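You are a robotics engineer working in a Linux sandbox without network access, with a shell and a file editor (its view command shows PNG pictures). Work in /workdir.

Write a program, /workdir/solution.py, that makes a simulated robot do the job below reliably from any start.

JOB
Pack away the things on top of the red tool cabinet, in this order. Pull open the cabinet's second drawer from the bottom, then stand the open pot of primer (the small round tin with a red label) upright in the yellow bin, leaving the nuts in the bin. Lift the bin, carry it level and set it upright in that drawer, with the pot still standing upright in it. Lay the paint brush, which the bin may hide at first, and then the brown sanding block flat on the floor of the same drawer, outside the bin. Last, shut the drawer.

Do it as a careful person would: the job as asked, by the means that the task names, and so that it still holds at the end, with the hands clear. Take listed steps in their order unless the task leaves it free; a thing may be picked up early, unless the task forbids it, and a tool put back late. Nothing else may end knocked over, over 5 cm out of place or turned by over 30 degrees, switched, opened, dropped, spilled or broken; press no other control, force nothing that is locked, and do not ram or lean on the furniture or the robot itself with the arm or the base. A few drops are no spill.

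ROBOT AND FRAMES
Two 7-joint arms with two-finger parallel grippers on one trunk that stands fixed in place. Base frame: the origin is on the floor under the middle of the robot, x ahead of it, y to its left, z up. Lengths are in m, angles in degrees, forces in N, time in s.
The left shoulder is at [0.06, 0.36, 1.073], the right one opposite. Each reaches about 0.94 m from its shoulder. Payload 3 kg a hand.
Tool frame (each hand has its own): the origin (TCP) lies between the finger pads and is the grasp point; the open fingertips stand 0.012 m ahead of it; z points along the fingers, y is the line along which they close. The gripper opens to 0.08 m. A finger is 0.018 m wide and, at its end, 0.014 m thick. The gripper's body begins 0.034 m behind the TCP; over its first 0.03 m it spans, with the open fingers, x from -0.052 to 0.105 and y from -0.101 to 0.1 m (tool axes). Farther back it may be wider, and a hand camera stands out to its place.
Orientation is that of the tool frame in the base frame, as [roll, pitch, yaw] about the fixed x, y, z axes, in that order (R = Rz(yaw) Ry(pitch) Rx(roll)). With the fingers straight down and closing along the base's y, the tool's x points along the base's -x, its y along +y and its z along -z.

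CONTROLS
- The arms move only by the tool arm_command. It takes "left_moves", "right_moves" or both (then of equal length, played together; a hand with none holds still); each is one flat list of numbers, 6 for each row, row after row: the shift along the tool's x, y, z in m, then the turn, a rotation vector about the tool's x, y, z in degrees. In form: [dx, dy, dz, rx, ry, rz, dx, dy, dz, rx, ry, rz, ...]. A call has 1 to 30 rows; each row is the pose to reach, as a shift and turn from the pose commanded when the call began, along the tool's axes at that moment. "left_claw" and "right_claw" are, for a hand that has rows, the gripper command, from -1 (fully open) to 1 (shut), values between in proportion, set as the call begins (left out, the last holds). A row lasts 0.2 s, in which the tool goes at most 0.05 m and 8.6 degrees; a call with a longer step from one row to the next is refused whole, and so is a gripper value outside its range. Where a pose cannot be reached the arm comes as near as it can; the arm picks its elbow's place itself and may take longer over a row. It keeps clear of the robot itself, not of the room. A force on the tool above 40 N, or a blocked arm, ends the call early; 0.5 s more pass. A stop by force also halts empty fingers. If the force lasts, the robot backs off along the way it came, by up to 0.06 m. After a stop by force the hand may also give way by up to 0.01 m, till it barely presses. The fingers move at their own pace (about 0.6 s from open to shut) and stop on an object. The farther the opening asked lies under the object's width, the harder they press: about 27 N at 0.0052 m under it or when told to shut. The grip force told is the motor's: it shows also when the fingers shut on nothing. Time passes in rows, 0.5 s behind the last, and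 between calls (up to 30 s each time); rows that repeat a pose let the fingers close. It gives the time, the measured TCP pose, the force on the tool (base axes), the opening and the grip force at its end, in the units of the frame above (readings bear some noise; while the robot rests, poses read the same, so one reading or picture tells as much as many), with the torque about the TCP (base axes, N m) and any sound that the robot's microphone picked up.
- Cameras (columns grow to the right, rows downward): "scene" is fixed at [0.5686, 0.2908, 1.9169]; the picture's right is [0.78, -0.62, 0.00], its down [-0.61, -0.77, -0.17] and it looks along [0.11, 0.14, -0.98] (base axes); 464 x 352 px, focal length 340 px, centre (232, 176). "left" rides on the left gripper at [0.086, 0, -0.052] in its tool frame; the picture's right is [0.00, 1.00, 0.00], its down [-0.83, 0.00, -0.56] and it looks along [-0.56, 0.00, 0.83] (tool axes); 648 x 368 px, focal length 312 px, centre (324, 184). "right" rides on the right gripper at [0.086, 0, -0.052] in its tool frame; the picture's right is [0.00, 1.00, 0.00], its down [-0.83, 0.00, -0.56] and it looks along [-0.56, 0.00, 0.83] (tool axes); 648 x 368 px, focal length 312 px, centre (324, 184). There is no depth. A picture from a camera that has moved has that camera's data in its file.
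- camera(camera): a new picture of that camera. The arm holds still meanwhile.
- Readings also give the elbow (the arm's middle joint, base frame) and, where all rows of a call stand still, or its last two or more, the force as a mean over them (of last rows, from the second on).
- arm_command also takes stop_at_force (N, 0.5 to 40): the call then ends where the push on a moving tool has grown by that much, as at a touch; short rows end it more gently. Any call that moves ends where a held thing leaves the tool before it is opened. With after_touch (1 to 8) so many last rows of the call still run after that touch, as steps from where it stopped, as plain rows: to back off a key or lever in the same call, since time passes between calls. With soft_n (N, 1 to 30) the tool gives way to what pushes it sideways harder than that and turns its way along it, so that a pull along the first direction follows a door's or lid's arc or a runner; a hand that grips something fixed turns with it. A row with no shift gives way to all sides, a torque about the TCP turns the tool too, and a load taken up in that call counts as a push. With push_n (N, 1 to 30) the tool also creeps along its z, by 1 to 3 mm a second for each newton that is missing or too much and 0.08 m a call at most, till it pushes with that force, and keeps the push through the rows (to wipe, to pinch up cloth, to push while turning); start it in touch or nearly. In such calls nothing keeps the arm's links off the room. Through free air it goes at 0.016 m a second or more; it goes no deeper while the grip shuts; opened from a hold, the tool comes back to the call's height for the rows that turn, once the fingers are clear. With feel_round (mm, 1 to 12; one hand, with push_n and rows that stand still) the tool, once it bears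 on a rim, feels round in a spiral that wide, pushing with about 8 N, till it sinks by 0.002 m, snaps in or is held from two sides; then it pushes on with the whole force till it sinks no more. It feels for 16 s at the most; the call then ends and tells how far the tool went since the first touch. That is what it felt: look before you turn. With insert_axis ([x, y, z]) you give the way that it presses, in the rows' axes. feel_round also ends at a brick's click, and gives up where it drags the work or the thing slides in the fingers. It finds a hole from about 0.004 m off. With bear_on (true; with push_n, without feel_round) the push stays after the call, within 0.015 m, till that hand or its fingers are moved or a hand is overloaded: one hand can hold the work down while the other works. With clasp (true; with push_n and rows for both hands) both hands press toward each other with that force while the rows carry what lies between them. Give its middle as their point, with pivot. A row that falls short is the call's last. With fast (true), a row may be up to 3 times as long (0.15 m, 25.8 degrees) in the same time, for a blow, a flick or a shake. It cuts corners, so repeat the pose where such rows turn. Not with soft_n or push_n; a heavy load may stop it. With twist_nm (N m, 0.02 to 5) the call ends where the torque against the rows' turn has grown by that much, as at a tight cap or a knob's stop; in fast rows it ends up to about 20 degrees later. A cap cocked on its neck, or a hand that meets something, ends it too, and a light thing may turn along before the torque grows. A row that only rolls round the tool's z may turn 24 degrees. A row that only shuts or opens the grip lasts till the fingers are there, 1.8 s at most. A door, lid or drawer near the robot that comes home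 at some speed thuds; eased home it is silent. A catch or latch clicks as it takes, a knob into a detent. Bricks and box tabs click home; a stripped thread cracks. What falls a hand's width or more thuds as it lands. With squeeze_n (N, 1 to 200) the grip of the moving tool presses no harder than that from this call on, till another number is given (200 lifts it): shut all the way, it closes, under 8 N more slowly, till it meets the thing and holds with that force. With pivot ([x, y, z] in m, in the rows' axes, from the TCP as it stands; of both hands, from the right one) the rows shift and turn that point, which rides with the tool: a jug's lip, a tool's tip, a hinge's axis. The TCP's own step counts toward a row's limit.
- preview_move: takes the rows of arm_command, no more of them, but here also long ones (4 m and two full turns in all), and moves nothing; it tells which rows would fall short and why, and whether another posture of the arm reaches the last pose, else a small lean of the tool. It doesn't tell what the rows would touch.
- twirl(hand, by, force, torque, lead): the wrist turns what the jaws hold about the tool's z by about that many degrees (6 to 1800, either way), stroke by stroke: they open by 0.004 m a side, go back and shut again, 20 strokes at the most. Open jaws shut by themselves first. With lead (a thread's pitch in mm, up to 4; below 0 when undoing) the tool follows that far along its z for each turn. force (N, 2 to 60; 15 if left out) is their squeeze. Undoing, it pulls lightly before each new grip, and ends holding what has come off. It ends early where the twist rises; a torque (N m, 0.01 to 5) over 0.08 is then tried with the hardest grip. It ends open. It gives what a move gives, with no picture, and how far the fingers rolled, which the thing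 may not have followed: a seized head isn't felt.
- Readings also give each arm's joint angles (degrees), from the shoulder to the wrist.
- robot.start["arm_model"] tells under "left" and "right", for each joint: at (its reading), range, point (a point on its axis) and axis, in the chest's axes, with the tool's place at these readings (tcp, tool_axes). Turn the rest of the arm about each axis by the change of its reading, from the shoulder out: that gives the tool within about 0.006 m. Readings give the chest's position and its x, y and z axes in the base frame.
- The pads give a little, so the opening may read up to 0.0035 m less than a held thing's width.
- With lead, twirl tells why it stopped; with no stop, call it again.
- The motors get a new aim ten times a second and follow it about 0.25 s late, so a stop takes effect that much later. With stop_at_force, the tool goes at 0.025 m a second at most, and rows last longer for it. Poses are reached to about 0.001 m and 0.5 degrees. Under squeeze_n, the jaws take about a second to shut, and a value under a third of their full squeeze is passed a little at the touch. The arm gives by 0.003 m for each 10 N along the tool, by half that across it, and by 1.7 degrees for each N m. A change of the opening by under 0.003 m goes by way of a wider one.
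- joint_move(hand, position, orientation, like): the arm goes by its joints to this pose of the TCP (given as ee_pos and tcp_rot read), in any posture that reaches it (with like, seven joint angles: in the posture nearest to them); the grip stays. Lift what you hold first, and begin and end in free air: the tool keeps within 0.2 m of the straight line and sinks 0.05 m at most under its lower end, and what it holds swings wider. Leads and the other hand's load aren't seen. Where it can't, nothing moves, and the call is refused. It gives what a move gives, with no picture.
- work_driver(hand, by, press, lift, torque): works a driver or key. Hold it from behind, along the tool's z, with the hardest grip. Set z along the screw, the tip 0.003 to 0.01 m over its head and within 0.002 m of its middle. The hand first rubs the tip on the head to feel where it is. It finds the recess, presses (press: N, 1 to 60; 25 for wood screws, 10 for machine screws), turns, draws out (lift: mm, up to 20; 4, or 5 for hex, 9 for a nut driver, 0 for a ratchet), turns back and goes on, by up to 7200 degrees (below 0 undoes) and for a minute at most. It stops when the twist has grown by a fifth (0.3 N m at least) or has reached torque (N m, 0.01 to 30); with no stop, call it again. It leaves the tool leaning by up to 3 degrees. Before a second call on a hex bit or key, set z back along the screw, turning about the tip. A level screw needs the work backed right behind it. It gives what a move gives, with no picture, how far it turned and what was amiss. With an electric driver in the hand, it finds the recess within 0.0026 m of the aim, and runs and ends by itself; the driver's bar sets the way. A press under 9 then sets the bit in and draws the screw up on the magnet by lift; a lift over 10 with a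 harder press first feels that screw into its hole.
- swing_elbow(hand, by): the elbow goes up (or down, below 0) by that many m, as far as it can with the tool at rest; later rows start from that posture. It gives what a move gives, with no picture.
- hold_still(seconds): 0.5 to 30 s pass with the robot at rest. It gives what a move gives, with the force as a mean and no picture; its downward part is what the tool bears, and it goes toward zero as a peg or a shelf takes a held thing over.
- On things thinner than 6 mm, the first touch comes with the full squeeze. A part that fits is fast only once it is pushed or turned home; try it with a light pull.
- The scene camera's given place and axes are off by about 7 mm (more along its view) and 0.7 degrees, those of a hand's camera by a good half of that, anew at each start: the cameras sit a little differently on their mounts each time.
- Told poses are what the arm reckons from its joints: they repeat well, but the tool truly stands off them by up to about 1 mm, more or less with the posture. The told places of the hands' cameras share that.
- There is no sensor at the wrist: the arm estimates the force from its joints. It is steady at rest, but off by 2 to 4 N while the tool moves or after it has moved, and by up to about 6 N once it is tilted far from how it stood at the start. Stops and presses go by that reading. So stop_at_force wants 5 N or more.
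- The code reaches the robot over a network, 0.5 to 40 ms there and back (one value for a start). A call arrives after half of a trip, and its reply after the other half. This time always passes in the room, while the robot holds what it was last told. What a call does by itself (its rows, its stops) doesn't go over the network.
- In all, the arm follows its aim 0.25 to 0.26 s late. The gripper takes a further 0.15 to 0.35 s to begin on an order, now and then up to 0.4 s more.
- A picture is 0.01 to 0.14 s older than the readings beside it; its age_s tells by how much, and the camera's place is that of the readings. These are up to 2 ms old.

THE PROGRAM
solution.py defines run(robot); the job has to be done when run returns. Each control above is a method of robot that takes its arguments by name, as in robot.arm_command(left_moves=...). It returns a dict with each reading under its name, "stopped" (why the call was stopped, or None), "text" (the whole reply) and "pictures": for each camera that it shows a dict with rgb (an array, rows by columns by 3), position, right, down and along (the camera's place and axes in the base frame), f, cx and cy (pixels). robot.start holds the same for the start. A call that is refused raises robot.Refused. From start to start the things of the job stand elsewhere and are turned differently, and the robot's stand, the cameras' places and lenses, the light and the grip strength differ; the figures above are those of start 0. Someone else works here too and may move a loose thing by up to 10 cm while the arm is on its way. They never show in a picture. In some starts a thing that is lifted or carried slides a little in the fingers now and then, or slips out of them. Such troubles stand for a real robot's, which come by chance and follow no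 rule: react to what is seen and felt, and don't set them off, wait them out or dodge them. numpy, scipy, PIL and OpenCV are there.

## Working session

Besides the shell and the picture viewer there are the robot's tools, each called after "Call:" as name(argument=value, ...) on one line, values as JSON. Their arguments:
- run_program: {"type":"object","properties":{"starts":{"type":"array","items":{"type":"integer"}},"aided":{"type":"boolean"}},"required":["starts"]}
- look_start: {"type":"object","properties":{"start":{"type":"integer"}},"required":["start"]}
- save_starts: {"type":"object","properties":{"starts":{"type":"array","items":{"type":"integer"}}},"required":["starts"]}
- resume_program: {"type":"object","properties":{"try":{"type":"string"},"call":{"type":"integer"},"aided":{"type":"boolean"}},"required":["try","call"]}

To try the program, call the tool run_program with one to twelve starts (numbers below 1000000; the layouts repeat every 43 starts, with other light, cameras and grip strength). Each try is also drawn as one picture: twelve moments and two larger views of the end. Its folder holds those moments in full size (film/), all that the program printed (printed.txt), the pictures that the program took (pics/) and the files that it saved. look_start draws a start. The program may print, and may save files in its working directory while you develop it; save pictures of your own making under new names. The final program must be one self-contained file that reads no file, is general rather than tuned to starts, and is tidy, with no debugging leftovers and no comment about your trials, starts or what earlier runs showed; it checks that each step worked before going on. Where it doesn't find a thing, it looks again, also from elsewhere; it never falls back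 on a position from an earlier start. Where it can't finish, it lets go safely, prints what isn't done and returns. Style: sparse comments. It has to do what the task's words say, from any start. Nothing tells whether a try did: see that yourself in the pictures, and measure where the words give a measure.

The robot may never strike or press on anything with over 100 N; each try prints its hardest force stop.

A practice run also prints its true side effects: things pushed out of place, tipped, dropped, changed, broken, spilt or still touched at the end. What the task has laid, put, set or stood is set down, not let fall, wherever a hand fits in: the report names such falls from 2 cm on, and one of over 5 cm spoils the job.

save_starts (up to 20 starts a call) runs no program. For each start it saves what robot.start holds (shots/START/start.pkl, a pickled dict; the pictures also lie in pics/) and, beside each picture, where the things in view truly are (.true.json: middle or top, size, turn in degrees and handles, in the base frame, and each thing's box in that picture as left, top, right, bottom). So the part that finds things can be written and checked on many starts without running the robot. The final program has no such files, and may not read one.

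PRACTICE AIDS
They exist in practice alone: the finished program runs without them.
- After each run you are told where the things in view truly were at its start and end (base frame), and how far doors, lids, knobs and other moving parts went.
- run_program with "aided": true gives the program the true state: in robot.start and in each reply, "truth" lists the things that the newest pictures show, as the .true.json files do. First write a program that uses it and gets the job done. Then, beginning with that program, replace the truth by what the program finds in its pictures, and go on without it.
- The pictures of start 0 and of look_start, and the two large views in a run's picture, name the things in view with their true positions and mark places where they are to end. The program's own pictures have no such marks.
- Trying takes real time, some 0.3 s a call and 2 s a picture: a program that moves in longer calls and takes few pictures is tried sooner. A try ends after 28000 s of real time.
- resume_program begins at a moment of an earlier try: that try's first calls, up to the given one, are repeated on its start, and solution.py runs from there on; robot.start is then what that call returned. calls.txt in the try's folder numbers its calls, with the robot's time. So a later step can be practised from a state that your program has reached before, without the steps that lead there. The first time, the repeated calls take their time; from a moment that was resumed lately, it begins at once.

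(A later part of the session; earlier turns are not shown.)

```bash
cd /workdir; cat dev/p5_eyes.py
```

```text
# ---------------------------------------------------------------- finding things

Area = namedtuple("Area", "T half ground", defaults=[DARK])
Sighting = namedtuple("Sighting", "pose fit shown clear")


def rim_marks(count=40):
    """Points along the middle of the cabinet's rim, and the outward direction at each."""
    t = np.linspace(-.94, .94, count)
    points = [(.2607 + s * .2255, .335 * k, RIM) for s in (-1, 1) for k in t]
    points += [(.26 + .225 * k, s * .335, RIM) for s in (-1, 1) for k in t]
    return np.array(points), np.repeat([(-1, 0, 0), (1, 0, 0), (0, -1, 0), (0, 1, 0)], count, 0)


def guess_cabinet(view):
    """The cabinet's pose, by sliding the rim over a map of the picture at the rim's height."""
    cell, (points, outward) = .006, rim_marks()
    xs, ys = np.arange(-.2, 1.7, cell), np.arange(-1.3, 1.3, cell)
    grid = corners(xs, ys, [RIM]).reshape(len(xs), len(ys), 3)
    red = cv2.dilate(pick(np.minimum(view.redness, .5), view.pixels(grid)), np.ones((2, 2)))
    dark = pick(np.float32(view.colours == DARK), view.pixels(grid))
    found = []
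    for yaw in np.arange(-90, 90, 1.5):
        score = 0
        for image, width, weight in ((red, 0, 1), (red, -.02, -1), (dark, -.025, .15)):
            kernel = np.zeros((151, 151), np.float32)
            cells = apply(turn("z", yaw), points - (.26, 0, 0) + width * outward)[:, :2] / cell
            kernel[tuple(cells.round().astype(int).T + 75)] = weight / len(cells)
            score = score + cv2.filter2D(image, -1, kernel, borderType=cv2.BORDER_CONSTANT)
        best = np.unravel_index(score.argmax(), score.shape)
        found.append((score[best], *grid[best][:2], yaw))
    _, x, y, yaw = max(found)
    if (x, y) @ turn("z", yaw)[:2, 0] < 0:
        yaw += 180
    return flat(x, y, 0, yaw) @ shift(x=-.26)


def fit_rim(view, C, camera_doubt, cabinet_doubt, pivot=np.eye(4)):
    """Moves camera and cabinet, each as far as it is in doubt (m, degrees), till the rim fits the picture.

    Gives the camera's change, the cabinet's pose and the share of each of the four sides that was seen."""
    told, (points, outward) = view.T, rim_marks()
    doubts = np.concatenate([np.repeat(camera_doubt, 3), np.repeat(cabinet_doubt, (2, 1))])
    noise = np.linalg.norm(apply(C, (.26, 0, RIM)) - view.eye) / view.f
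    band = np.repeat([-.5, 1, -.5], 20) / 20

    def place(x):
        change = pivot @ nudge(x[:6]) @ inv(pivot)
        view.place(told @ change)
        return change, C @ flat(.26 + x[6], x[7], 0, x[8]) @ shift(x=-.26)

    def misses(x):
        back = inv(place(x)[1])
        return ((apply(back, view.lift(pixels, RIM)) - points) * outward).sum(1)

    x = np.zeros(9)
    for reach in (.06, .03, .02):
        offsets = np.arange(-reach, reach, .0005)[:, None]
        cabinet = place(x)[1]
        across = view.pixels(apply(cabinet, points[:, None] + offsets * outward[:, None]))
        ridge = cv2.filter2D(pick(view.redness, across), -1, band[None])[:, 30:-30]
        pixels = across[np.arange(len(points)), ridge.argmax(1) + 30]
        seen = (ridge.max(1) > .12) & (pick(np.ones_like(view.light), across)[:, 26:-26].min(1) > (reach < .03) - .01)
        for scale in (6, 1):
            x = least_squares(lambda x: np.concatenate([np.arcsinh(misses(x)[seen] / noise / scale), x / doubts]),
                              x, x_scale=doubts).x
    seen &= np.abs(misses(x)) < 2 * noise
    return *place(x), seen.reshape(4, -1).mean(1)


def drawer_out(view, C):
    """How far the drawer stands out, by its bright handle, red front and dark inside; None if they don't show."""
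    outs = np.arange(.06, .39, .001)
    marks = corners(-outs, np.linspace(-.27, .27, 28), [.559]).reshape(len(outs), -1, 3)

    def share(colour, x):
        return pick(np.float32(view.colours == colour), view.pixels(apply(C, marks + (x, 0, 0))))

    shown = view.shows(apply(C, marks)) & view.shows(apply(C, marks + (.065, 0, 0)))
    match = share(PALE, .012) * share(RED, .037) * share(DARK, .065)
    match *= (2 + share(PALE, .025) - share(PALE, .033)) / 3
    match = np.convolve((match * shown).sum(1) / np.maximum(shown.sum(1), 8), np.hanning(7) / 3, "same")
    return outs[match.argmax()] if match.max() > .35 else None


def polish_pot(view, T, window):
    """Moves a pot so that its bright rim lies on the one in the picture. Gives how clear that is, and the pose."""
    blue, known = np.log(view.rgb[..., 2] + 15), np.float32(window)
    distance = np.linalg.norm(T[:3, 3] - view.eye)
    width = max(.0025, 1.8 * distance / view.f)
    rings = [ring(.0505 + d, Pot.height, 60) + T[:3, 3] for d in (0, width, -width)]

    def ridge(offsets):
        rim, outer, inner = (view.pixels(points + offsets[..., None, :]) for points in rings)
        steps = [np.clip(pick(blue, rim) - pick(blue, other), -.15, .3) for other in (outer, inner)]
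        return ((steps[0] + .6 * steps[1]) * (pick(known, outer) > .99)).mean(-1)

    offsets = np.arange(-.033, .034, .0015)
    offsets = corners(offsets, offsets, (-.003, 0, .003) if distance < .4 else [0])
    offset = offsets[np.argmax(ridge(offsets) - 2 * np.linalg.norm(offsets, axis=1))]
    clear, offset = climb(ridge, offset, (.001, .001, .001 * (distance < .4)), 2)
    return clear, shift(*offset[:2]) @ T


def first_guesses(view, thing, area, evidence):
    """Poses that put the thing on the largest patches of its colour."""
    middle = np.vstack(thing.looks[0][0]).mean(0)
    level = area.T[2, 3] + middle[2]
    density = view.f / max(.1, (level - view.eye[2]) / min(view.T[2, 2], -.5))
    width = max(2, int(.4 * thing.half[1] * density))
    thick = cv2.morphologyEx(np.uint8(evidence > .5), cv2.MORPH_OPEN, np.ones((width, width)))
    _, _, stats, centres = cv2.connectedComponentsWithStats(thick)
    for i in np.argsort(-stats[1:, 4])[:4] + 1:
        if stats[i, 4] > .1 * np.prod(thing.half) * density ** 2:
            p = view.lift(centres[i], level)
            yield [(*(p - apply(turn("z", yaw), middle))[:2], yaw) for yaw in range(0, thing.period or 1, 15)]


def evidence_for(view, thing, area):
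    """The pixels that can show the thing in an area, and for each of its looks what each pixel says."""
    window, colours = view.window(area, thing.height), view.colours
    if isinstance(thing, Pot):
        glare = (colours == PALE) | (colours == DARK) & (area.ground != DARK)
        colours = np.where(glare, np.where(view.window(area, .002), PALE, UNSURE), colours)
    return window, [np.float32([*weights, min(weights[RED], 0), 0])[colours] * window for _, weights in thing.looks]


def sight(view, thing, area, guess=None):
    """The best match of a thing that stands in an area. One that is turned like the guess is preferred."""
    window, evidence = evidence_for(view, thing, area)
    back, limit = inv(area.T), np.add(area.half, .015 - thing.half[1])

    def at(x):
        return flat(*apply(area.T, (*np.clip(apply(back, (*x[:2], 0))[:2], -limit, limit), 0)), x[2])

    def score(x):
        T = at(x)
        total = sum(view.total(image, parts, T) for image, (parts, _) in zip(evidence, thing.looks))
        if guess is not None and abs(wrap(x[2] - yaw_of(guess))) < 45:
            total *= 1 + .04 * np.sum((T[:3, 3] - view.eye) ** 2)
        return total - 1e3 * np.hypot(*T[:2, 3] - x[:2])

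    steps = np.array([.016, .016, 8 if thing.period else 0])
    matches = [climb(score, x, steps, 3) for turned in first_guesses(view, thing, area, evidence[0])
               for x in sorted(turned, key=score)[-4:]]
    matches = [climb(score, x, steps / 6, 3) for _, x in sorted(matches, key=lambda m: m[0])[-2:]]
    guesses = [] if guess is None else [(*guess[:2, 3], yaw_of(guess))]
    matches += [climb(score, x, steps / 3, 4) for x in guesses]
    if matches and isinstance(thing, Bin):
        matches.append(climb(score, max(matches, key=lambda m: m[0])[1] + (0, 0, 180), steps / 2, 5))
    best, x = max(matches, key=lambda m: m[0], default=(0, None))
    if best <= 0:
        return Sighting(None, 0, 0, 0)
    clear, T = 1, at(x)
    if isinstance(thing, Pot):
        clear, T = max((polish_pot(view, at(x), window) for x in [x] + guesses), key=lambda m: m[0])
    parts, whole = thing.looks[0][0], view.stencil(thing.outline(), T)
    halo = 2 * int(.012 * view.f / np.linalg.norm(T[:3, 3] - view.eye)) + 3
    inside = view.stencil(parts, T)
    around = cv2.dilate(whole, np.ones((halo, halo))) - cv2.dilate(whole, np.ones((3, 3)))
    good, bad, stray = ((evidence[0] * mask).clip(0).sum() for mask in (inside, -1.0 * inside, around))
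    return Sighting(T, good / (good + bad + stray + 1), good / view.area_of(parts, T), clear)


def plausible(thing, sighting, expected):
    """Whether a match is the thing. More is asked of one that lies where the thing was not expected."""
    least = (thing.least_fit, .18, .085) if expected else (thing.least_fit + .14, .4, .12)
    return np.greater(sighting[1:], least).all()


def absent(view, thing, area):
    """Whether the picture plainly shows that a thing is not where it was."""
    parts = thing.looks[0][0]
    against = np.float32(evidence_for(view, thing, area)[1][0] < 0)
    return view.total(against, parts, thing.pose) > .5 * view.area_of(parts, thing.pose)


class Eyes:
    """Keeps what a job knows of the room in step with the pictures."""

    def __init__(self, job):
        self.job = job
        self.corrections = {"scene": np.eye(4)}
        for arm in job.arms:
            self.corrections[arm.side] = hand_correction(self.picture(arm.side), arm.T, arm.opening)

    def picture(self, camera):
        return SHOT(self, camera)  #D
        return self.job.robot.camera(camera=camera)["pictures"][camera]

    def view(self, camera):
        view = View(self.picture(camera), self.corrections[camera])
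        for arm in self.job.arms:
            body = moved(arm.T, finger_balls(arm.opening)) if arm.side == camera else arm.body()
            view.hide(body=body + (0, 0, 0, .003 if arm.side == camera else .012))
        return view

    def find_cabinet(self):
        """A first, rough place of the cabinet from the scene camera. Tells whether it was found."""
        view = self.view("scene")
        _, self.job.cabinet, sides = fit_rim(view, guess_cabinet(view), (.007, .7), (.05, 5))
        CAB(self, "find", sides)  #D
        return np.sort(sides)[1] > .15

    def measure_cabinet(self, arm):
        """Its exact place from a hand camera above it. Tells whether enough of its rim was seen."""
        view = self.view(arm.side)
        change, C, sides = fit_rim(view, self.job.cabinet, (.0007, .3), (.03, 3), pose(inv(arm.mount)[:3, 3]))
        if min(sides[:2].max(), sides[2:].max()) < .4 or gap(C, self.job.cabinet)[0] > .05:
            CAB(self, "measure FAILED", sides)  #D
            return False
        self.job.cabinet = C
        CAB(self, "measure", sides)  #D
        self.corrections[arm.side] = self.corrections[arm.side] @ change
        self.update(view, self.job.things)
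        return True

    def align_scene(self):
        change, _, sides = fit_rim(self.view("scene"), self.job.cabinet, (.007, .7), (.0005, .05))
        if np.sort(sides)[1] > .15:
            self.corrections["scene"] = self.corrections["scene"] @ change

    def areas(self, thing):
        job = self.job
        areas = {"top": Area(job.cabinet @ shift(.26, 0, MAT), (.216, .326))}
        if job.out > .15:
            areas["drawer"] = Area(job.cabinet @ shift((DRAWER_FRONT + .06 - job.out) / 2, 0, DRAWER_FLOOR),
                                   ((job.out + .06 - DRAWER_FRONT) / 2, .285))
        if thing is job.pot and job.bin.pose is not None:
            areas["bin"] = Area(job.bin.pose @ shift(z=NUTS), (.11, .068), YELLOW)
        return areas

    def discover(self, view, thing):
        """The best plain sighting of a thing wherever it may stand, or None."""
        found = [(name == "bin", sight(view, thing, area)) for name, area in self.areas(thing).items()]
        SIGHT(thing, found)  #D
        found = [(inside, s.fit * s.shown ** .3, s) for inside, s in found if plausible(thing, s, expected=False)]
        return max(found, key=lambda f: f[:2])[2] if found else None

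    def recognise(self, view, thing):
        """A sighting of a thing at or near its last place, or None. Forgets that place if it is plainly empty."""
        area = self.areas(thing).get(self.job.place_of(thing))
        if area is None:
            return None
        sighting = sight(view, thing, area, thing.pose)
        SIGHT(thing, [("near", sighting)])  #D
        if sighting.pose is not None:
            way = gap(sighting.pose, thing.pose)[0]
            if way < .14 and plausible(thing, sighting, expected=way < .03):
                return sighting
        if absent(view, thing, area):
            self.job.put(thing, None)
        return None

    def follow(self, view, thing):
        """Moves a thing to where the view shows it. Tells whether it was seen."""
        sighting = None if thing.pose is None else self.recognise(view, thing)
        if thing.pose is None:
            sighting = self.discover(view, thing)
        if sighting is None:
            return False
        T, before = sighting.pose, thing.pose
        error = .005 * np.linalg.norm(T[:3, 3] - view.eye) / sighting.shown ** 2
        if before is not None:
            spin = wrap((yaw_of(T) - yaw_of(before)) * 360 / thing.period) * thing.period / 360 if thing.period else 0
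            T = flat(*T[:3, 3], yaw_of(before) + spin)
            if error > 1.5 * thing.error and gap(T, before)[0] + np.radians(abs(spin)) * thing.half[0] < 2.5 * error:
                return True
        self.job.put(thing, T, error)
        return True

    def update(self, view, things):
        """Follows some things in a view. Gives those that were seen."""
        job, seen = self.job, []
        fixed = furniture(job.cabinet, job.out)
        view.hide(fixed[:1] + fixed[6:12] + STAND)
        rim = view.stencil([corners(*spans, (MAT, RIM)) for spans in (
            ((.02, .046), (-.35, .35)), ((.475, .5), (-.35, .35)),
            ((.02, .5), (-.35, -.324)), ((.02, .5), (.324, .35)))], job.cabinet)
        view.colours = np.where(rim & (view.colours == RED), CABINET, view.colours)
        for thing in (job.bin, job.pot, job.block, job.brush):
            if thing in things and self.follow(view, thing):
                seen.append(thing)
            if thing is job.bin and thing.pose is not None:
                view.hide(thing.boxes())
            if thing is job.pot and thing.pose is not None:
                view.cover(thing, thing.pose)
        CHECK(self, view, things, seen)  #D
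        return seen

    def survey(self, camera="scene"):
        return self.update(self.view(camera), self.job.things)

    def drawer(self):
        """How far the scene camera sees the drawer stand out; None if it doesn't."""
        view, fixed = self.view("scene"), furniture(self.job.cabinet, 0)
        view.hide(fixed[:1] + fixed[6:8] + STAND)
        return drawer_out(view, self.job.cabinet)

    def inspect(self, arm, thing):
        """Measures a thing anew from close by. Tells whether it was seen."""
        thing.error = np.inf
        return thing in self.update(self.view(arm.side), [thing])

    def look_past(self, camera, held, things):
        view = self.view(camera)
        view.cover(held, held.pose)
        return self.update(view, things)
```

```bash
cd /workdir; cat dev/p2_plan.py dev/p4_things.py
```

```text
# ---------------------------------------------------------------- planning round obstacles

def block(T, low, high, radius=0.0):
    """An upright box between two corners of the frame T, its plan grown by a radius."""
    low, high = np.array(low, float), np.array(high, float)
    return (*apply(T, (low + high) / 2), T[0, 0], T[1, 0], *(high - low) / 2, radius)


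def distance(points, box):
    x, y, z, c, s, hx, hy, hz, radius = box
    dx, dy = points[..., 0] - x, points[..., 1] - y
    a, b = np.abs(c * dx + s * dy) - hx, np.abs(c * dy - s * dx) - hy
    plan = np.hypot(np.maximum(a, 0), np.maximum(b, 0)) + np.minimum(np.maximum(a, b), 0) - radius
    height = np.abs(points[..., 2] - z) - hz
    return np.hypot(np.maximum(plan, 0), np.maximum(height, 0)) + np.minimum(np.maximum(plan, height), 0)


def clearance(poses, body, boxes):
    """For each pose of a body of balls, its least gap to the boxes, up to 0.05."""
    poses = np.reshape(poses, (-1, 4, 4))
    centres = body[:, :3] @ poses[:, :3, :3].transpose(0, 2, 1) + poses[:, None, :3, 3]
    middle = centres.mean(1)
    spread = (np.linalg.norm(body[:, :3] - body[:, :3].mean(0), axis=1) + body[:, 3]).max()
    gaps = np.full(len(poses), .05)
    for box in boxes:
        near = distance(middle, box) < spread + gaps
        if near.any():
            gaps[near] = np.minimum(gaps[near], (distance(centres[near], box) - body[:, 3]).min(1))
    return gaps


def strain(spare, ample=0.06):
    return (1 - np.clip(spare / ample, 0, 1)) ** 2


STAND = [block(pose(), (-.25, -.5, .695), (.168, .5, .742)),
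         block(pose(), (0, 0, 0), (0, 0, .7), .08),
         block(pose(), (0, 0, 0), (0, 0, .08), .22),
         block(pose(), (-.2, 0, .7), (-.06, 0, 2.0), .055),
         block(pose(), (-.03, .36, .7), (.06, .36, .87), .085),
         block(pose(), (-.03, -.36, .7), (.06, -.36, .87), .085)]


class Space:
    """Where one arm, with the given balls riding on its tool, is free to go."""

    def __init__(self, kin, boxes, other_arm, riding):
        self.kin, self.boxes, self.other_arm, self.riding = kin, boxes, other_arm, riding
        self.rng = np.random.default_rng(0)

    def room(self, q):
        """Spare distance of each posture; below zero it is not allowed."""
        q = np.atleast_2d(q)
        if not len(q):
            return np.zeros(0)
        centres, radii, link = self.kin.body(q, self.riding)
        radii = radii + np.where(link < 6, .012, np.where(link == 6, .005, 0))
        spare = np.minimum(0.08, np.minimum(self.kin.slack(q) - 3, self.kin.regularity(q)) / 200)
        middle = (centres.max(0) + centres.min(0)) / 2
        spread = np.linalg.norm(centres - middle, axis=2).max(0) + radii + 0.08
        for box, first in [(b, 0) for b in self.boxes] + [(b, 2) for b in STAND]:
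            near = (distance(middle, box) < spread) & (link >= first)
            if near.any():
                spare = np.minimum(spare, (distance(centres[:, near], box) - radii[near]).min(1))
        apart = np.linalg.norm(middle[:, None] - self.other_arm[:, :3], axis=2) - self.other_arm[:, 3]
        i, j = np.nonzero(apart < spread[:, None] + .025)
        if len(i):
            d = np.linalg.norm(centres[:, i] - self.other_arm[j, :3], axis=2)
            spare = np.minimum(spare, (d - radii[i] - self.other_arm[j, 3] - .025).min(1))
        forearm = (link == 4) & (np.cumsum(link == 4) <= 3)
        for a, b, extra in ((link <= 1, link >= 5, 0.0), (forearm, link == 7, -.01)):
            A, B = centres[:, a], centres[:, b]
            d2 = (A * A).sum(2)[:, :, None] + (B * B).sum(2)[:, None] - 2 * A @ B.transpose(0, 2, 1)
            d = np.sqrt(np.maximum(d2, 0)) - radii[a][:, None] - radii[b] - extra
            spare = np.minimum(spare, d.min((1, 2)))
        return spare

    def postures(self, T, count=72):
        q = self.kin.postures(T, count)
        return q[self.room(q) > 0]

    def best_room(self, *poses):
        """The room of the best posture at the tightest of some tool poses."""
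        options = [self.kin.postures(T, 30) for T in poses]
        return min(self.room(q).max() for q in options) if all(map(len, options)) else -1.0

    def follow(self, starts, path, free=(), width=16):
        """Beam search for postures along a path of tool poses: the best cost and trail, or None.

        The elbow may be steered at the indices in `free`; elsewhere it moves as little as it can."""
        q = np.atleast_2d(starts)
        cost, trails = np.zeros(len(q)), q[:, None]
        for i, T in enumerate(path[1:], 1):
            if not len(q):
                break
            drift = self.kin.self_motion(q)
            steps = (0, -7, 7) if i in free else (0,)
            parent = np.tile(np.arange(len(q)), len(steps))
            new, arrived = self.kin.settle(np.vstack([q + s * drift for s in steps]), T)
            change = np.linalg.norm(new - q[parent], axis=1)
            keep = arrived & (change < 32)
            new, parent, change = new[keep], parent[keep], change[keep]
            spare = self.room(new)
            total = cost[parent] + (strain(spare) + 2 * strain(spare, .012) + (change / 25) ** 2) / len(path)
            order = np.argsort(total)
            order = order[spare[order] > 0]
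            cell = 9.0
            while True:
                distinct = np.sort(np.unique(np.floor(new[order] / cell), axis=0, return_index=True)[1])
                if len(distinct) <= width or cell > 100:
                    break
                cell *= 1.4
            order = order[distinct][:width]
            q, cost = new[order], total[order]
            trails = np.concatenate([trails[parent[order]], q[:, None]], 1)
        return (cost[0], trails[0]) if len(q) else None

    def retrace(self, trail, path):
        """The same as follow, by bending the trail of a path that was nearly the same."""
        guide = trail[np.linspace(0, len(trail) - 1, len(path)).round().astype(int)]
        q, arrived = map(np.concatenate, zip(*(self.kin.settle(g[None], T, 6) for g, T in zip(guide, path))))
        spare = self.room(q)
        return (strain(spare).mean(), q) if arrived.all() and spare.min() > -.003 else None

    def line(self, a, b):
        sweep = np.radians(np.abs(b - a)) @ [.8, .8, .55, .55, .28, .28, .16]
        return np.linspace(a, b, int(sweep / 0.025) + 2)

    def route(self, start, goals, effort=500):
        """A free way in joint space to one of the goals, as a list of postures, or None."""
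        goals = np.atleast_2d(goals)
        goals = goals[np.argsort(np.linalg.norm(goals - start, axis=1))]
        ends = np.vstack([start, goals])
        allowance = np.minimum(self.room(ends) - .003, .012)

        def free(a, b):
            q = self.line(a, b)
            need = (allowance + np.linalg.norm(q[:, None] - ends, axis=2) / 1500).min(1)
            good = self.room(q) >= np.minimum(need, .012)
            return q, len(q) if good.all() else int(np.argmin(good))

        def joined(a, b):
            q, n = free(a, b)
            return n == len(q)

        def grow(tree, target):
            nodes, parents = tree
            i = int(np.argmin(np.linalg.norm(np.array(nodes) - target, axis=1)))
            q, n = free(nodes[i], target)
            if n < len(q) and n < 5:
                return False, False
            nodes.append(q[-1] if n == len(q) else q[n - 3])
            parents.append(i)
            return True, n == len(q)

        def trail(tree):
            i, out = len(tree[0]) - 1, []
            while i >= 0:
                out.append(tree[0][i])
                i = tree[1][i]
            return out

        for goal in goals[:3]:
            if joined(start, goal):
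                return [start, goal]
        trees = ([start], [-1]), (list(goals), [-1] * len(goals))
        for k in range(effort):
            a, b = trees[k % 2], trees[1 - k % 2]
            centre = a[0][self.rng.integers(len(a[0]))]
            target = np.clip(centre + self.rng.normal(0, 28, 7), self.kin.low + 8, self.kin.high - 8)
            if grow(a, target)[0] and grow(b, a[0][-1])[1]:
                way = trail(trees[0])[::-1] + trail(trees[1])[1:]
                break
        else:
            return None
        for _ in range(60):
            if len(way) < 3:
                break
            i, j = np.sort(self.rng.choice(len(way) - 1, 2, replace=False))
            a = way[i] + (way[i + 1] - way[i]) * self.rng.choice([0, self.rng.random()])
            b = way[j + 1] + (way[j] - way[j + 1]) * self.rng.choice([0, self.rng.random()])
            if joined(a, b):
                way = way[:i + 1] + [a, b] + way[j + 1:]
                way = way[:1] + [q for p, q in zip(way, way[1:]) if np.abs(p - q).max() > 1e-6]
        return way



# ---------------------------------------------------------------- the cabinet and the things
# The cabinet's frame lies on the floor under the middle of the handles: x into the cabinet, y to the left.

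MAT, RIM, HANDLE, DRAWER_FLOOR = 0.96, 0.97, 0.545, 0.366
DRAWER_FRONT, WALL, WALL_TOP, NUTS = 0.044, 0.2985, 0.502, 0.013


def furniture(C, out):
    """Boxes round the cabinet with its drawer `out`. The first two are those that things stand on."""
    D = C @ shift(x=-out)
    return [block(C, (.028, -.342, .05), (.49, .342, MAT)),
            block(D, (.03, -.3, .33), (.45, .3, DRAWER_FLOOR)),
            block(C, (.028, -.342, .9), (.042, .342, RIM)), block(C, (.477, -.342, .9), (.49, .342, RIM)),
            block(C, (.028, -.342, .9), (.49, -.328, RIM)), block(C, (.028, .328, .9), (.49, .342, RIM)),
            block(C, (-.005, -.29, .625), (.03, .29, .936)), block(C, (-.005, -.29, .05), (.03, .29, .33)),
            block(D, (-.005, -.29, .533), (.03, .29, .558)), block(D, (.028, -.315, .34), (.046, .315, .561)),
            block(D, (.03, -.306, .34), (.45, -.291, .507)), block(D, (.03, .291, .34), (.45, .306, .507)),
            block(C, (.08, -.41, .86), (.44, -.34, .95)),
            block(C, (-.225, -2, 0), (.52, -.5, .9)), block(C, (-.12, -1.2, .8), (.45, -.64, 1.6)),
            block(C, (.02, .54, 0), (.6, 1.5, 2.2)), block(C, (.62, -2, 0), (.8, 2, 2.5))]


Grasp = namedtuple("Grasp", "T opening width price")
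RED, TAN, YELLOW, PALE, DARK, CABINET, UNSURE = range(7)


def corners(*spans):
    return np.array(list(itertools.product(*spans)), float)


def ring(radius, z, count=24):
    angles = np.linspace(0, 2 * np.pi, count, endpoint=False)
    return np.column_stack([radius * np.cos(angles), radius * np.sin(angles), np.full(count, z)])


def tip_depth(tilt):
    """How far the fingertips reach below the grasp point."""
    return .012 * np.cos(np.radians(tilt)) + .009 * abs(np.sin(np.radians(tilt)))


def deepest(at, most, boxes):
    """The greatest depth, up to `most`, at which the hand of a grasp `at(depth)` keeps off some boxes."""
    depths = np.arange(most, .005, -.001)
    free = clearance([at(d) for d in depths], np.vstack([HAND_BALLS, HAND_EDGES]), boxes) > .004
    return depths[np.argmax(free)] if free.any() else depths[-1]


class Thing:
    """A loose thing. Its frame lies under its middle, x along its length.

    Each of its `looks` has convex parts, and how much each colour inside their outline speaks for it."""
    name, half, height, weight = "", (0, 0), 0.0, 0.0
    press_points, looks, period, least_fit = (), (), 360, .7

    def __init__(self):
        self.pose, self.error, self.fell, self.detours = None, np.inf, False, 0

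    def hold(self, grasp, strength):
        """The tool's pose on the thing while that is carried level in a grip of this force."""
        return grasp.T

    def outline(self):
        return [part for parts, _ in self.looks for part in parts]

    def boxes(self, grow=0.0):
        x, y = self.half
        return [block(self.pose, (-x, -y, 0), (x, y, self.height), grow)]

    def balls(self):
        x, y = self.half
        counts = np.ceil(np.array([2 * x, 2 * y, self.height]) / .03).astype(int) + 1
        return balls(.007, (.006 - x, .006 - y, .007), (x - .006, y - .006, self.height - .007), counts=counts)


class Pot(Thing):
    name, half, height, weight, period = "pot", (.052, .052), .074, 3.5, 0
    looks = (([ring(.046, .074)], (1, 0, -.6, .6, -.3)),
             ([np.vstack([ring(.051, 0), ring(.051, .074)])], (1.5, 0, 0, 0, 0)))

    def boxes(self, grow=0.0):
        return [block(self.pose, (0, 0, 0), (0, 0, self.height), .052 + grow)]

    def balls(self):
        return np.insert(np.vstack([ring(.04, z, 15) for z in (.012, .037, .062)]), 3, .012, 1)

    def grasps(self):
        grasps, tin = [], [block(pose(), (0, 0, 0), (0, 0, self.height), .052)]
        for side, tilt in itertools.product((-1, 1), (-45, -38, -28, 0, 8, 15, 22, 30, 38, 45)):
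            def at(depth):
                return pointing(0, side * .0495, self.height - depth, 0, tilt)

            deep = deepest(at, .031 - tip_depth(tilt), tin)
            grasps += [Grasp(turn("z", yaw) @ at(depth), .034, .003, abs(tilt - 10) / 80 + 50 * (.019 - depth))
                       for depth in np.arange(deep, .0075, -.008) for yaw in range(0, 360, 20)]
        return grasps


class Bin(Thing):
    """Its low end points along x."""
    name, half, height, weight, least_fit = "bin", (.1175, .075), .125, 8.4, .55
    looks = (([np.vstack([corners(x, y, [h]) * (.113 + h / 28, .0715 + h / 42, 1) for h in (0, z)])
               for x, y, z in (((-1, 1), (-1, 1), .07), ((-1, 1), (-1, -.95), .125), ((-1, 1), (.95, 1), .125),
                               ((-1, -.94), (-1, 1), .125))], (-.25, -.25, 1, -.5, -1)),)

    def boxes(self, grow=0.0):
        if grow:
            return super().boxes(grow)
        return [block(self.pose, (-.1175, -.075, 0), (.1175, -.068, .125)),
                block(self.pose, (-.1175, .068, 0), (.1175, .075, .125)),
                block(self.pose, (-.1175, -.075, 0), (-.1, .075, .125)),
                block(self.pose, (.108, -.075, 0), (.1175, .075, .072))]

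    def hold(self, grasp, strength):
        """Held by a wall it sags, and more so in a weak grip; the hand rolls against that."""
        sag = np.interp(strength, (26.5, 33.5), (12, 3.5)) * np.sign(grasp.T[1, 3])
        return pose(grasp.T[:3, 3], (turn("x", -sag) @ grasp.T)[:3, :3])

    def grasps(self):
        grasps, solid = [], [block(pose(), (-.1175, -.075, 0), (.1175, .075, self.height))]
        for side, yaw, tilt in itertools.product((-1, 1), (0, 180), (-10, 0, 10, 20, 28)):
            def at(depth):
                return pointing(0, side * .0695, self.height - depth, yaw, tilt)

            depth = deepest(at, .035 - tip_depth(tilt), solid)
            grasps.append(Grasp(at(depth), .03, .003, abs(tilt) / 40 + 50 * (.023 - depth)))
        return grasps


class Brush(Thing):
    """Its bristles point along x."""
    name, half, height, weight = "brush", (.11, .026), .017, 0.5
    press_points = ((.035, 0, .016), (-.07, 0, .017))
    looks = (([np.vstack([corners([x], (-y, y), (.005, .012)) for x, y in part]) for part in (
        ((-.111, .005), (-.102, .013), (-.086, .0165), (-.04, .0105)), ((-.04, .0105), (-.025, .0115)),
        ((-.025, .0115), (-.0065, .02), (.0165, .0245)))], (1, 0, 0, 0, -1)),
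             ([corners((.018, .054), (-.025, .025), (.002, .015))], (-1, 0, 0, .7, -.1)))

    def grasps(self):
        return [Grasp(pointing(x, 0, .001 + tip_depth(tilt), yaw, tilt), opening, width, price + abs(tilt) / 80)
                for x, opening, width, price in ((.035, .08, .05, 0), (-.075, .065, .03, .25))
                for yaw in (0, 180) for tilt in (-12, 0, 12, 24, 36)]


class Block(Thing):
    name, half, height, weight, period = "sanding block", (.055, .031), .03, 0.5, 180
    looks = (([corners((-.0545, .0545), (-.0305, .0305), (.003, .028))], (-.5, 1, 0, -.3, -1)),)
    press_points = ((0, 0, .03),)

    def grasps(self):
        return [Grasp(pointing(0, 0, tip + tip_depth(tilt), yaw, tilt), .08, .061, 20 * tip + abs(tilt) / 80)
                for tip in (.003, .014) for yaw in (0, 180) for tilt in (-12, 0, 12, 24, 36)]
```

```bash
cd /workdir; cat dev/p5_view.py; cat dev/dbg.py; cat dev/p0_head.py | sed -n 1,125p
```

```text
# ---------------------------------------------------------------- pictures

def climb(score, start, steps, rounds=5):
    """Pattern search for a nearby maximum, halving the steps each round. Gives the score and the place."""
    x, moves = np.array(start, float), np.diag(steps).astype(float)
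    best = score(x)
    for _ in range(rounds):
        for _ in range(12):
            before = x
            for move in moves:
                for trial in (x + move, x - move):
                    if (value := score(trial)) > best:
                        best, x = value, trial
                        break
            if x is before:
                break
            if (value := score(2 * x - before)) > best:
                best, x = value, 2 * x - before
        moves /= 2
    return best, x


def nudge(x):
    """A small pose from a shift and a rotation vector in degrees."""
    return pose(x[:3], Rotation.from_rotvec(x[3:], degrees=True).as_matrix())


def pick(image, pixels):
    """Values of an image between its pixels; zero outside."""
    grid = np.reshape(pixels, (-1, pixels.shape[-2], 2)).astype(np.float32)
    return cv2.remap(image, grid, None, cv2.INTER_LINEAR).reshape(pixels.shape[:-1] + image.shape[2:])


class View:
    """One picture, sorted into colours, with what is known to block its rays."""

    def __init__(self, picture, correction=np.eye(4)):
        self.f, self.centre = picture["f"], np.array([picture["cx"], picture["cy"]])
        self.place(camera_pose(picture) @ correction)
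        self.rgb = cv2.GaussianBlur(picture["rgb"].astype(np.float32), (0, 0), .7)
        self.light = self.rgb.mean(2)
        r, g, b = np.log(self.rgb + 6).transpose(2, 0, 1)
        warm, sallow = r - g, g - b
        plain = (np.hypot(warm, sallow) < .2) & (self.light > 25) & (self.light < 100)
        if plain.mean() > .03:
            warm, sallow = warm - np.median(warm[plain]), sallow - np.median(sallow[plain])
        hue, chroma = np.degrees(np.arctan2(sallow, warm)), np.hypot(warm, sallow)
        self.colours = np.select([(np.abs(hue) < 28) & (chroma > .22),
                                  (hue > 35) & (hue < 71) & (chroma > .22) & (self.light > 55),
                                  (hue >= 71) & (hue < 110) & (chroma > .36),
                                  self.light > 110], [RED, TAN, YELLOW, PALE], DARK)
        self.redness = np.clip(warm / .35 - .3, 0, 1) * (np.abs(hue) < 35) * self.rgb[..., 0] / 200
        self.depth = np.full(self.light.shape, 9.0, np.float32)

    def place(self, T):
        self.T, self.back, self.eye = T, inv(T), T[:3, 3]

    def pixels(self, points):
        local = apply(self.back, points)
        return local[..., :2] / np.maximum(local[..., 2:], .01) * self.f + self.centre

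    def rays(self, pixels=None):
        if pixels is None:
            pixels = np.indices(self.light.shape)[::-1].transpose(1, 2, 0)
        return unit(np.insert((pixels - self.centre) / self.f, 2, 1.0, -1)) @ self.T[:3, :3].T

    def lift(self, pixels, z):
        rays = self.rays(pixels)
        return self.eye + rays * (z - self.eye[2]) / rays[..., 2:]

    def hide(self, boxes=(), body=()):
        """Notes how far each ray gets before it meets one of the boxes or balls."""
        rays = self.rays().astype(np.float32)
        for x, y, z, c, s, hx, hy, hz, radius in boxes:
            R = np.array([[c, -s, 0], [s, c, 0], [0, 0, 1]], np.float32)
            pace = 1 / (np.tensordot(R.T, rays, (1, 2)) + 1e-9)
            middle = (((x, y, z) - self.eye) @ R).astype(np.float32)[:, None, None] * pace
            half = np.float32([hx + radius, hy + radius, hz])[:, None, None] * np.abs(pace)
            near, far = (middle - half).max(0), (middle + half).min(0)
            self.depth = np.where((near > 0) & (near < far), np.minimum(self.depth, near), self.depth)
        for *centre, radius in body:
            to = np.float32(centre - self.eye)
            if to @ to > radius ** 2:
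                self.depth[rays @ to > np.sqrt(to @ to - radius ** 2)] = 0

    def cover(self, thing, T):
        margin = 2 * int(.004 * self.f / np.linalg.norm(apply(T, UP * thing.height) - self.eye)) + 3
        mask = self.stencil([thing.balls()[:, :3]] + thing.outline(), T)
        self.depth[cv2.dilate(mask, np.ones((margin, margin))) > 0] = 0

    def shows(self, points):
        return pick(self.depth, self.pixels(points)) > np.linalg.norm(points - self.eye, axis=-1) - .02

    def window(self, area, height):
        """The pixels that can show a thing of this height which stands in an area."""
        rays, window = self.rays(), np.zeros(self.light.shape, bool)
        for z in np.linspace(.002, height, 2 + int(height / .02)):
            reach = (area.T[2, 3] + z - self.eye[2]) / np.minimum(rays[..., 2], -1e-6)
            local = apply(inv(area.T), self.eye + reach[..., None] * rays)
            window |= (reach > 0) & (reach < self.depth) & (np.abs(local[..., :2]) < area.half).all(-1)
        return window

    def outlines(self, parts, T):
        return [cv2.convexHull(np.int32(np.clip(self.pixels(apply(T, part)), -3000, 3000) * 16)) for part in parts]

    def stencil(self, parts, T, scale=1):
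        """The outline of some convex parts at a pose, as a mask. With a scale it has room round the picture."""
        mask = np.zeros(self.light.shape, np.uint8)
        for outline in self.outlines(parts, T):
            cv2.fillConvexPoly(mask, outline // scale + np.int32(self.centre * 16 * (1 - 1 / scale)), 1, shift=4)
        return mask

    def total(self, image, parts, T):
        return cv2.sumElems(cv2.copyTo(image, self.stencil(parts, T)))[0]

    def area_of(self, parts, T):
        return max(1, 9 * int(self.stencil(parts, T, 3).sum()))


def hand_correction(picture, tool, opening):
    """What a hand camera's told pose lacks, from where the edges of the finger pads lie in its picture."""
    view = View(picture)
    light = np.log(view.light + 10)
    shifts = np.array(list(itertools.product(np.arange(-44, 44.1, .5), repeat=2)))[:, None]
    edge = np.vstack([np.linspace((.009, .009, .007), (.009, .009, -.005), 10),
                      np.linspace((.007, .008, -.0055), (-.003, .0083, -.0055), 10)]) + (0, opening / 2, 0)
    tips, found = [], []
    for side in (-1, 1):
        points = apply(tool, edge * (1, side, 1))
        pixels = view.pixels(points) + shifts
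        inside = pixels[..., 1] < len(light) - 1
        contrast = sum(np.clip(pick(light, pixels + (side * d, 0)) - pick(light, pixels - (side * d, 0)), -.3, most)
                       for d, most in ((1.2, 1), (4, .4)))
        tips.append(points[9])
        found.append(pixels[np.argmax((contrast * inside).sum(1) / np.maximum(inside.sum(1), 14)), 9])

    def residuals(x):
        view.place(camera_pose(picture) @ nudge(x))
        return np.concatenate([(view.pixels(tips) - found).ravel() / 1.5, x[:3] / .004, x[3:] / .4])

    fit = least_squares(residuals, np.zeros(6), x_scale=[.004] * 3 + [.4] * 3)
    return nudge(fit.x) if fit.cost < 15 else np.eye(4)


import pickle as _pk, time as _tm
_N=[0]; _LOG=[None]; _TR={}; _LAST={}
NAMES={'pot':'primer pot','bin':'nut bin','brush':'paint brush','sanding block':'sanding block'}
def LOG(*a):
    if _LOG[0] is None: _LOG[0]=open('log.txt','w',buffering=1)
    print(*a,file=_LOG[0])
def DBG(arm,control,args,reply):
    if control=='refused': LOG('   REFUSED',arm.side,np.round(args,1),reply); return
    _N[0]+=1
    if control=='joint_move': e='dq %.1f'%np.abs(arm.q-args['like']).max()
    else: e=' '.join(f'{k}={(np.round(v,2) if not k.endswith("moves") else len(v)//6)}' for k,v in args.items()).replace(arm.side+'_','')
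    st=(reply['stopped'] or '').split(';')[0].replace('stopped in ','STOP ').replace('the force on the tool changed by as much as was asked','touch').replace(f' ({arm.side} hand)','')
    LOG(f"  #{_N[0]} {reply['clock']} {arm.side[0]} {control[:5]} {e} p{arm.read('ee_pos').round(3).tolist()} F{arm.read('ft_force').tolist()} T{arm.read('ft_torque').tolist()} w{arm.opening} {arm.read('finger_force')} q{arm.q.round().astype(int).tolist()}",st, *[l for l in reply['text'].split('\n') if 'heard' in l or 'short' in l])
def TRUTH(rep):
    _LAST['seen']=set()
    for t in rep.get('truth') or []:
        if 'top' not in t: _TR[t['name']]=t; _LAST['seen'].add(t['name'])
def TPOSE(th):
    t=_TR[NAMES[th.name]]
    return flat(*t['centre'][:2],t['centre'][2]-th.height/2,t['yaw']-90*(th.name=='bin'))
def SHOT(eyes,cam):
    j=eyes.job; rep=j.robot.camera(camera=cam); _N[0]+=1; TRUTH(rep); _LAST['cam']=cam; pic=rep['pictures'][cam]
    d=dict(pic=pic,cam=cam,truth=dict(_TR),seen=_LAST['seen'],rd={k:v for k,v in j.readings.items() if k not in('pictures','truth')},cab=j.cabinet,belief={t.name:(t.pose,t.error) for t in j.things},out=j.out,corr=eyes.corrections.get(cam))
    _pk.dump(d,open('d%03d_%s.pkl'%(_N[0],cam),'wb'))
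    if cam!='scene' and cam not in eyes.corrections:
        arm=[a for a in j.arms if a.side==cam][0]; LOG('MOUNT',cam,(inv(arm.T)@camera_pose(pic))[:3,3].round(4),arm.mount[:3,3].round(4))
    return pic
def TCAB():
    t=_TR['fifth tool cabinet drawer']; ax=np.array(t['axis']); h=np.array(t['handles'][0])-ax*t['now']
    return flat(h[0],h[1],0,np.round(np.degrees(np.arctan2(-ax[1],-ax[0]))))
def CAB(eyes,tag,sides):
    C=eyes.job.cabinet; e=''
    if 'fifth tool cabinet drawer' in _TR: D=inv(TCAB())@C; e='err %s %.2f'%((D[:2,3]*1000).round(1),yaw_of(D))
    LOG('CAB',tag,C[:2,3].round(3),'%.1f'%yaw_of(C),sides.round(2),e)
def SIGHT(th,found):
    _LAST.setdefault('s',{}).setdefault(th.name,[]).extend('%s%.2f/%.2f%s'%('n' if n=='near' else 'd',s.fit,s.shown,'/%.2f'%s.clear if th.name=='pot' else '') for n,s in found if s.pose is not None)
def CHECK(eyes,view,things,seen):
    out=[]
    for th in things:
        e=''
        if th.pose is None: e='LOST'
        elif NAMES[th.name] in _LAST['seen']:
            D=th.pose-TPOSE(th); a=(wrap((yaw_of(th.pose)-yaw_of(TPOSE(th)))*360/th.period)*th.period/360) if th.period else 0; d=np.linalg.norm(D[:2,3])*1000
            e='%.0fmm %.0fd'%(d,a)+(' WRONG' if d>15 or abs(a)>8 or abs(D[2,3])>.02 else '')+(' TILT%d'%_TR[NAMES[th.name]]['tilt'] if _TR[NAMES[th.name]]['tilt']>3 else '')
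        else: e=str(th.pose[:3,3].round(3).tolist())+'%.0f'%yaw_of(th.pose)
        out.append(f"{th.name[-5:]}{'+' if th in seen else '-'} {' '.join(_LAST.get('s',{}).get(th.name,[]))} {e}")
    _LAST['s']={}
    LOG('SEE #%d'%_N[0],_LAST['cam'][0],' | '.join(out))
def OUT(job,seen):
    LOG('OUT belief %.3f seen %s true %s'%(job.out,None if seen is None else round(seen,3),_TR.get('fifth tool cabinet drawer',{}).get('now')))
def HELD(job,th,plan,tag):
    if not job.robot.start.get('truth'): return
    TRUTH(job.robot.camera(camera=plan.arm.side)); _N[0]+=1; t=_TR.get(NAMES[th.name])
    if t: LOG('HELD',tag,th.name,t['centre'],'tilt',t['tilt'],'slid',((apply(inv(plan.arm.T),t['centre'])-apply(inv(plan.grasp.T),(0,0,th.height/2)))*1000).round(),'w',plan.arm.opening,'pot tilt',_TR.get('primer pot',{}).get('tilt'))
def NOTE(job,thing,plan):
    g=plan.grasp.T; P=inv(job.cabinet)@plan.place
    LOG('PLAN',thing.name,plan.arm.side,'cost %.2f'%plan.cost,'grasp',g[:3,3].round(3),'tilt %.0f'%np.degrees(np.arcsin(g[2,0])),'place',P[:3,3].round(3),'%.0f'%yaw_of(P),tuple(float(v) for v in plan.style),len(plan.path),'cpu %.0f'%_tm.process_time())
_N[0]=1
"""Packs the things on the red tool cabinet into its second drawer from the bottom."""
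import itertools
from collections import namedtuple

import cv2
import numpy as np
from scipy.optimize import least_squares
from scipy.spatial.transform import Rotation

UP = np.array([0.0, 0.0, 1.0])
SIDES = ("left", "right")


# ---------------------------------------------------------------- geometry

def unit(v):
    v = np.asarray(v, float)
    return v / np.linalg.norm(v, axis=-1, keepdims=True)


def pose(p=(0, 0, 0), R=None):
    T = np.eye(4)
    T[:3, 3] = p
    if R is not None:
        T[:3, :3] = R
    return T


def shift(x=0.0, y=0.0, z=0.0):
    return pose((x, y, z))


def turn(axis, degrees):
    i, j = {"x": (1, 2), "y": (2, 0), "z": (0, 1)}[axis]
    c, s = np.cos(np.radians(degrees)), np.sin(np.radians(degrees))
    T = np.eye(4)
    T[i, i], T[i, j], T[j, i], T[j, j] = c, -s, s, c
    return T


def flat(x, y, z, yaw):
    return shift(x, y, z) @ turn("z", yaw)


def inv(T):
    return pose(-T[:3, :3].T @ T[:3, 3], T[:3, :3].T)


def apply(T, points):
    return np.asarray(points, float) @ T[:3, :3].T + T[:3, 3]


def yaw_of(T):
    return np.degrees(np.arctan2(T[1, 0], T[0, 0]))


def wrap(degrees):
    return (degrees + 180.0) % 360.0 - 180.0


def gap(A, B):
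    """Distance and angle between two poses."""
    cos = (np.trace(A[:3, :3].T @ B[:3, :3]) - 1) / 2
    return np.linalg.norm(A[:3, 3] - B[:3, 3]), np.degrees(np.arccos(np.clip(cos, -1, 1)))


def between(A, B, step=0.03, angle=6.0):
    """Poses on the straight way from A (left out) to B."""
    d, a = gap(A, B)
    n = int(max(1, np.ceil(d / step), np.ceil(a / angle)))
    w = Rotation.from_matrix(A[:3, :3].T @ B[:3, :3]).as_rotvec()
    return [pose(A[:3, 3] + (B[:3, 3] - A[:3, 3]) * k / n,
                 A[:3, :3] @ Rotation.from_rotvec(w * k / n).as_matrix()) for k in range(1, n + 1)]


def through(poses, step=0.03, angle=6.0):
    return [poses[0]] + [T for A, B in zip(poses, poses[1:]) for T in between(A, B, step, angle)]


def eased(poses):
    """Rows along some poses that gather and lose speed gently."""
    way = through(poses, .005, .9)
    t = np.linspace(0, 1, 2 + len(way) // 5)[1:]
    return [way[round(k)] for k in (len(way) - 1) * t * t * (3 - 2 * t)]


def bends(path, i):
    """Whether a path turns a corner at one of its poses."""
    if not 0 < i < len(path) - 1:
        return False
    before, after = (path[i] - path[i - 1])[:3, 3], (path[i + 1] - path[i])[:3, 3]
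    return before @ after < .75 * np.linalg.norm(before) * np.linalg.norm(after)


def level_way(keys, step=0.03, angle=7.0):
    """Upright poses through keys (x, y, z, yaw); a turn may exceed half a circle."""
    poses = [flat(*keys[0])]
    for a, b in zip(np.array(keys), np.array(keys[1:])):
        n = int(np.ceil(max(np.linalg.norm(b[:3] - a[:3]) / step, abs(b[3] - a[3]) / angle) - 1e-6))
        poses += [flat(*key) for key in np.linspace(a, b, n + 1)[1:]]
    return poses


def balls(radius, low, high, counts):
    """A grid of balls (x, y, z, r) between two corners."""
    axes = [np.linspace(a, b, n) for a, b, n in zip(low, high, counts)]
    return np.array([(*p, radius) for p in itertools.product(*axes)])


def moved(T, body):
    return np.column_stack([apply(T, body[:, :3]), body[:, 3]])


def pointing(x, y, z, yaw, tilt):
    """Fingers down, closing across `yaw`; a positive tilt raises the hand camera."""
    return flat(x, y, z, yaw) @ turn("y", 180 + tilt)


def camera_pose(picture):
    return pose(picture["position"], np.transpose([picture[k] for k in ("right", "down", "along")]))
```

```bash
cd /workdir; cp -r dev/p*.py dev/dbg.py dev/fake.py /tmp/ 2>/dev/null; mkdir -p dev/old/v7; cp dev/p*.py dev/dbg.py dev/fake.py dev/old/v7/; ls runs/033_start157/pics | tail -30; grep -n "lifted" runs/033_start157/printed.txt | head; sed -n '/NOTE\|plan bin/,$p' runs/033_start157/printed.txt | tail -60 | cut -c1-260
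```

```text
167_left.json
167_left.png
177_scene.json
177_scene.png
181_left.json
181_left.png
187_left.json
187_left.png
190_left.json
190_left.png
202_right.json
202_right.png
205_right.json
205_right.png
221_left.json
221_left.png
224_left.json
224_left.png
235_left.json
235_left.png
242_left.json
242_left.png
245_left.json
245_left.png
257_right.json
257_right.png
262_right.json
262_right.png
266_right.json
266_right.png
```

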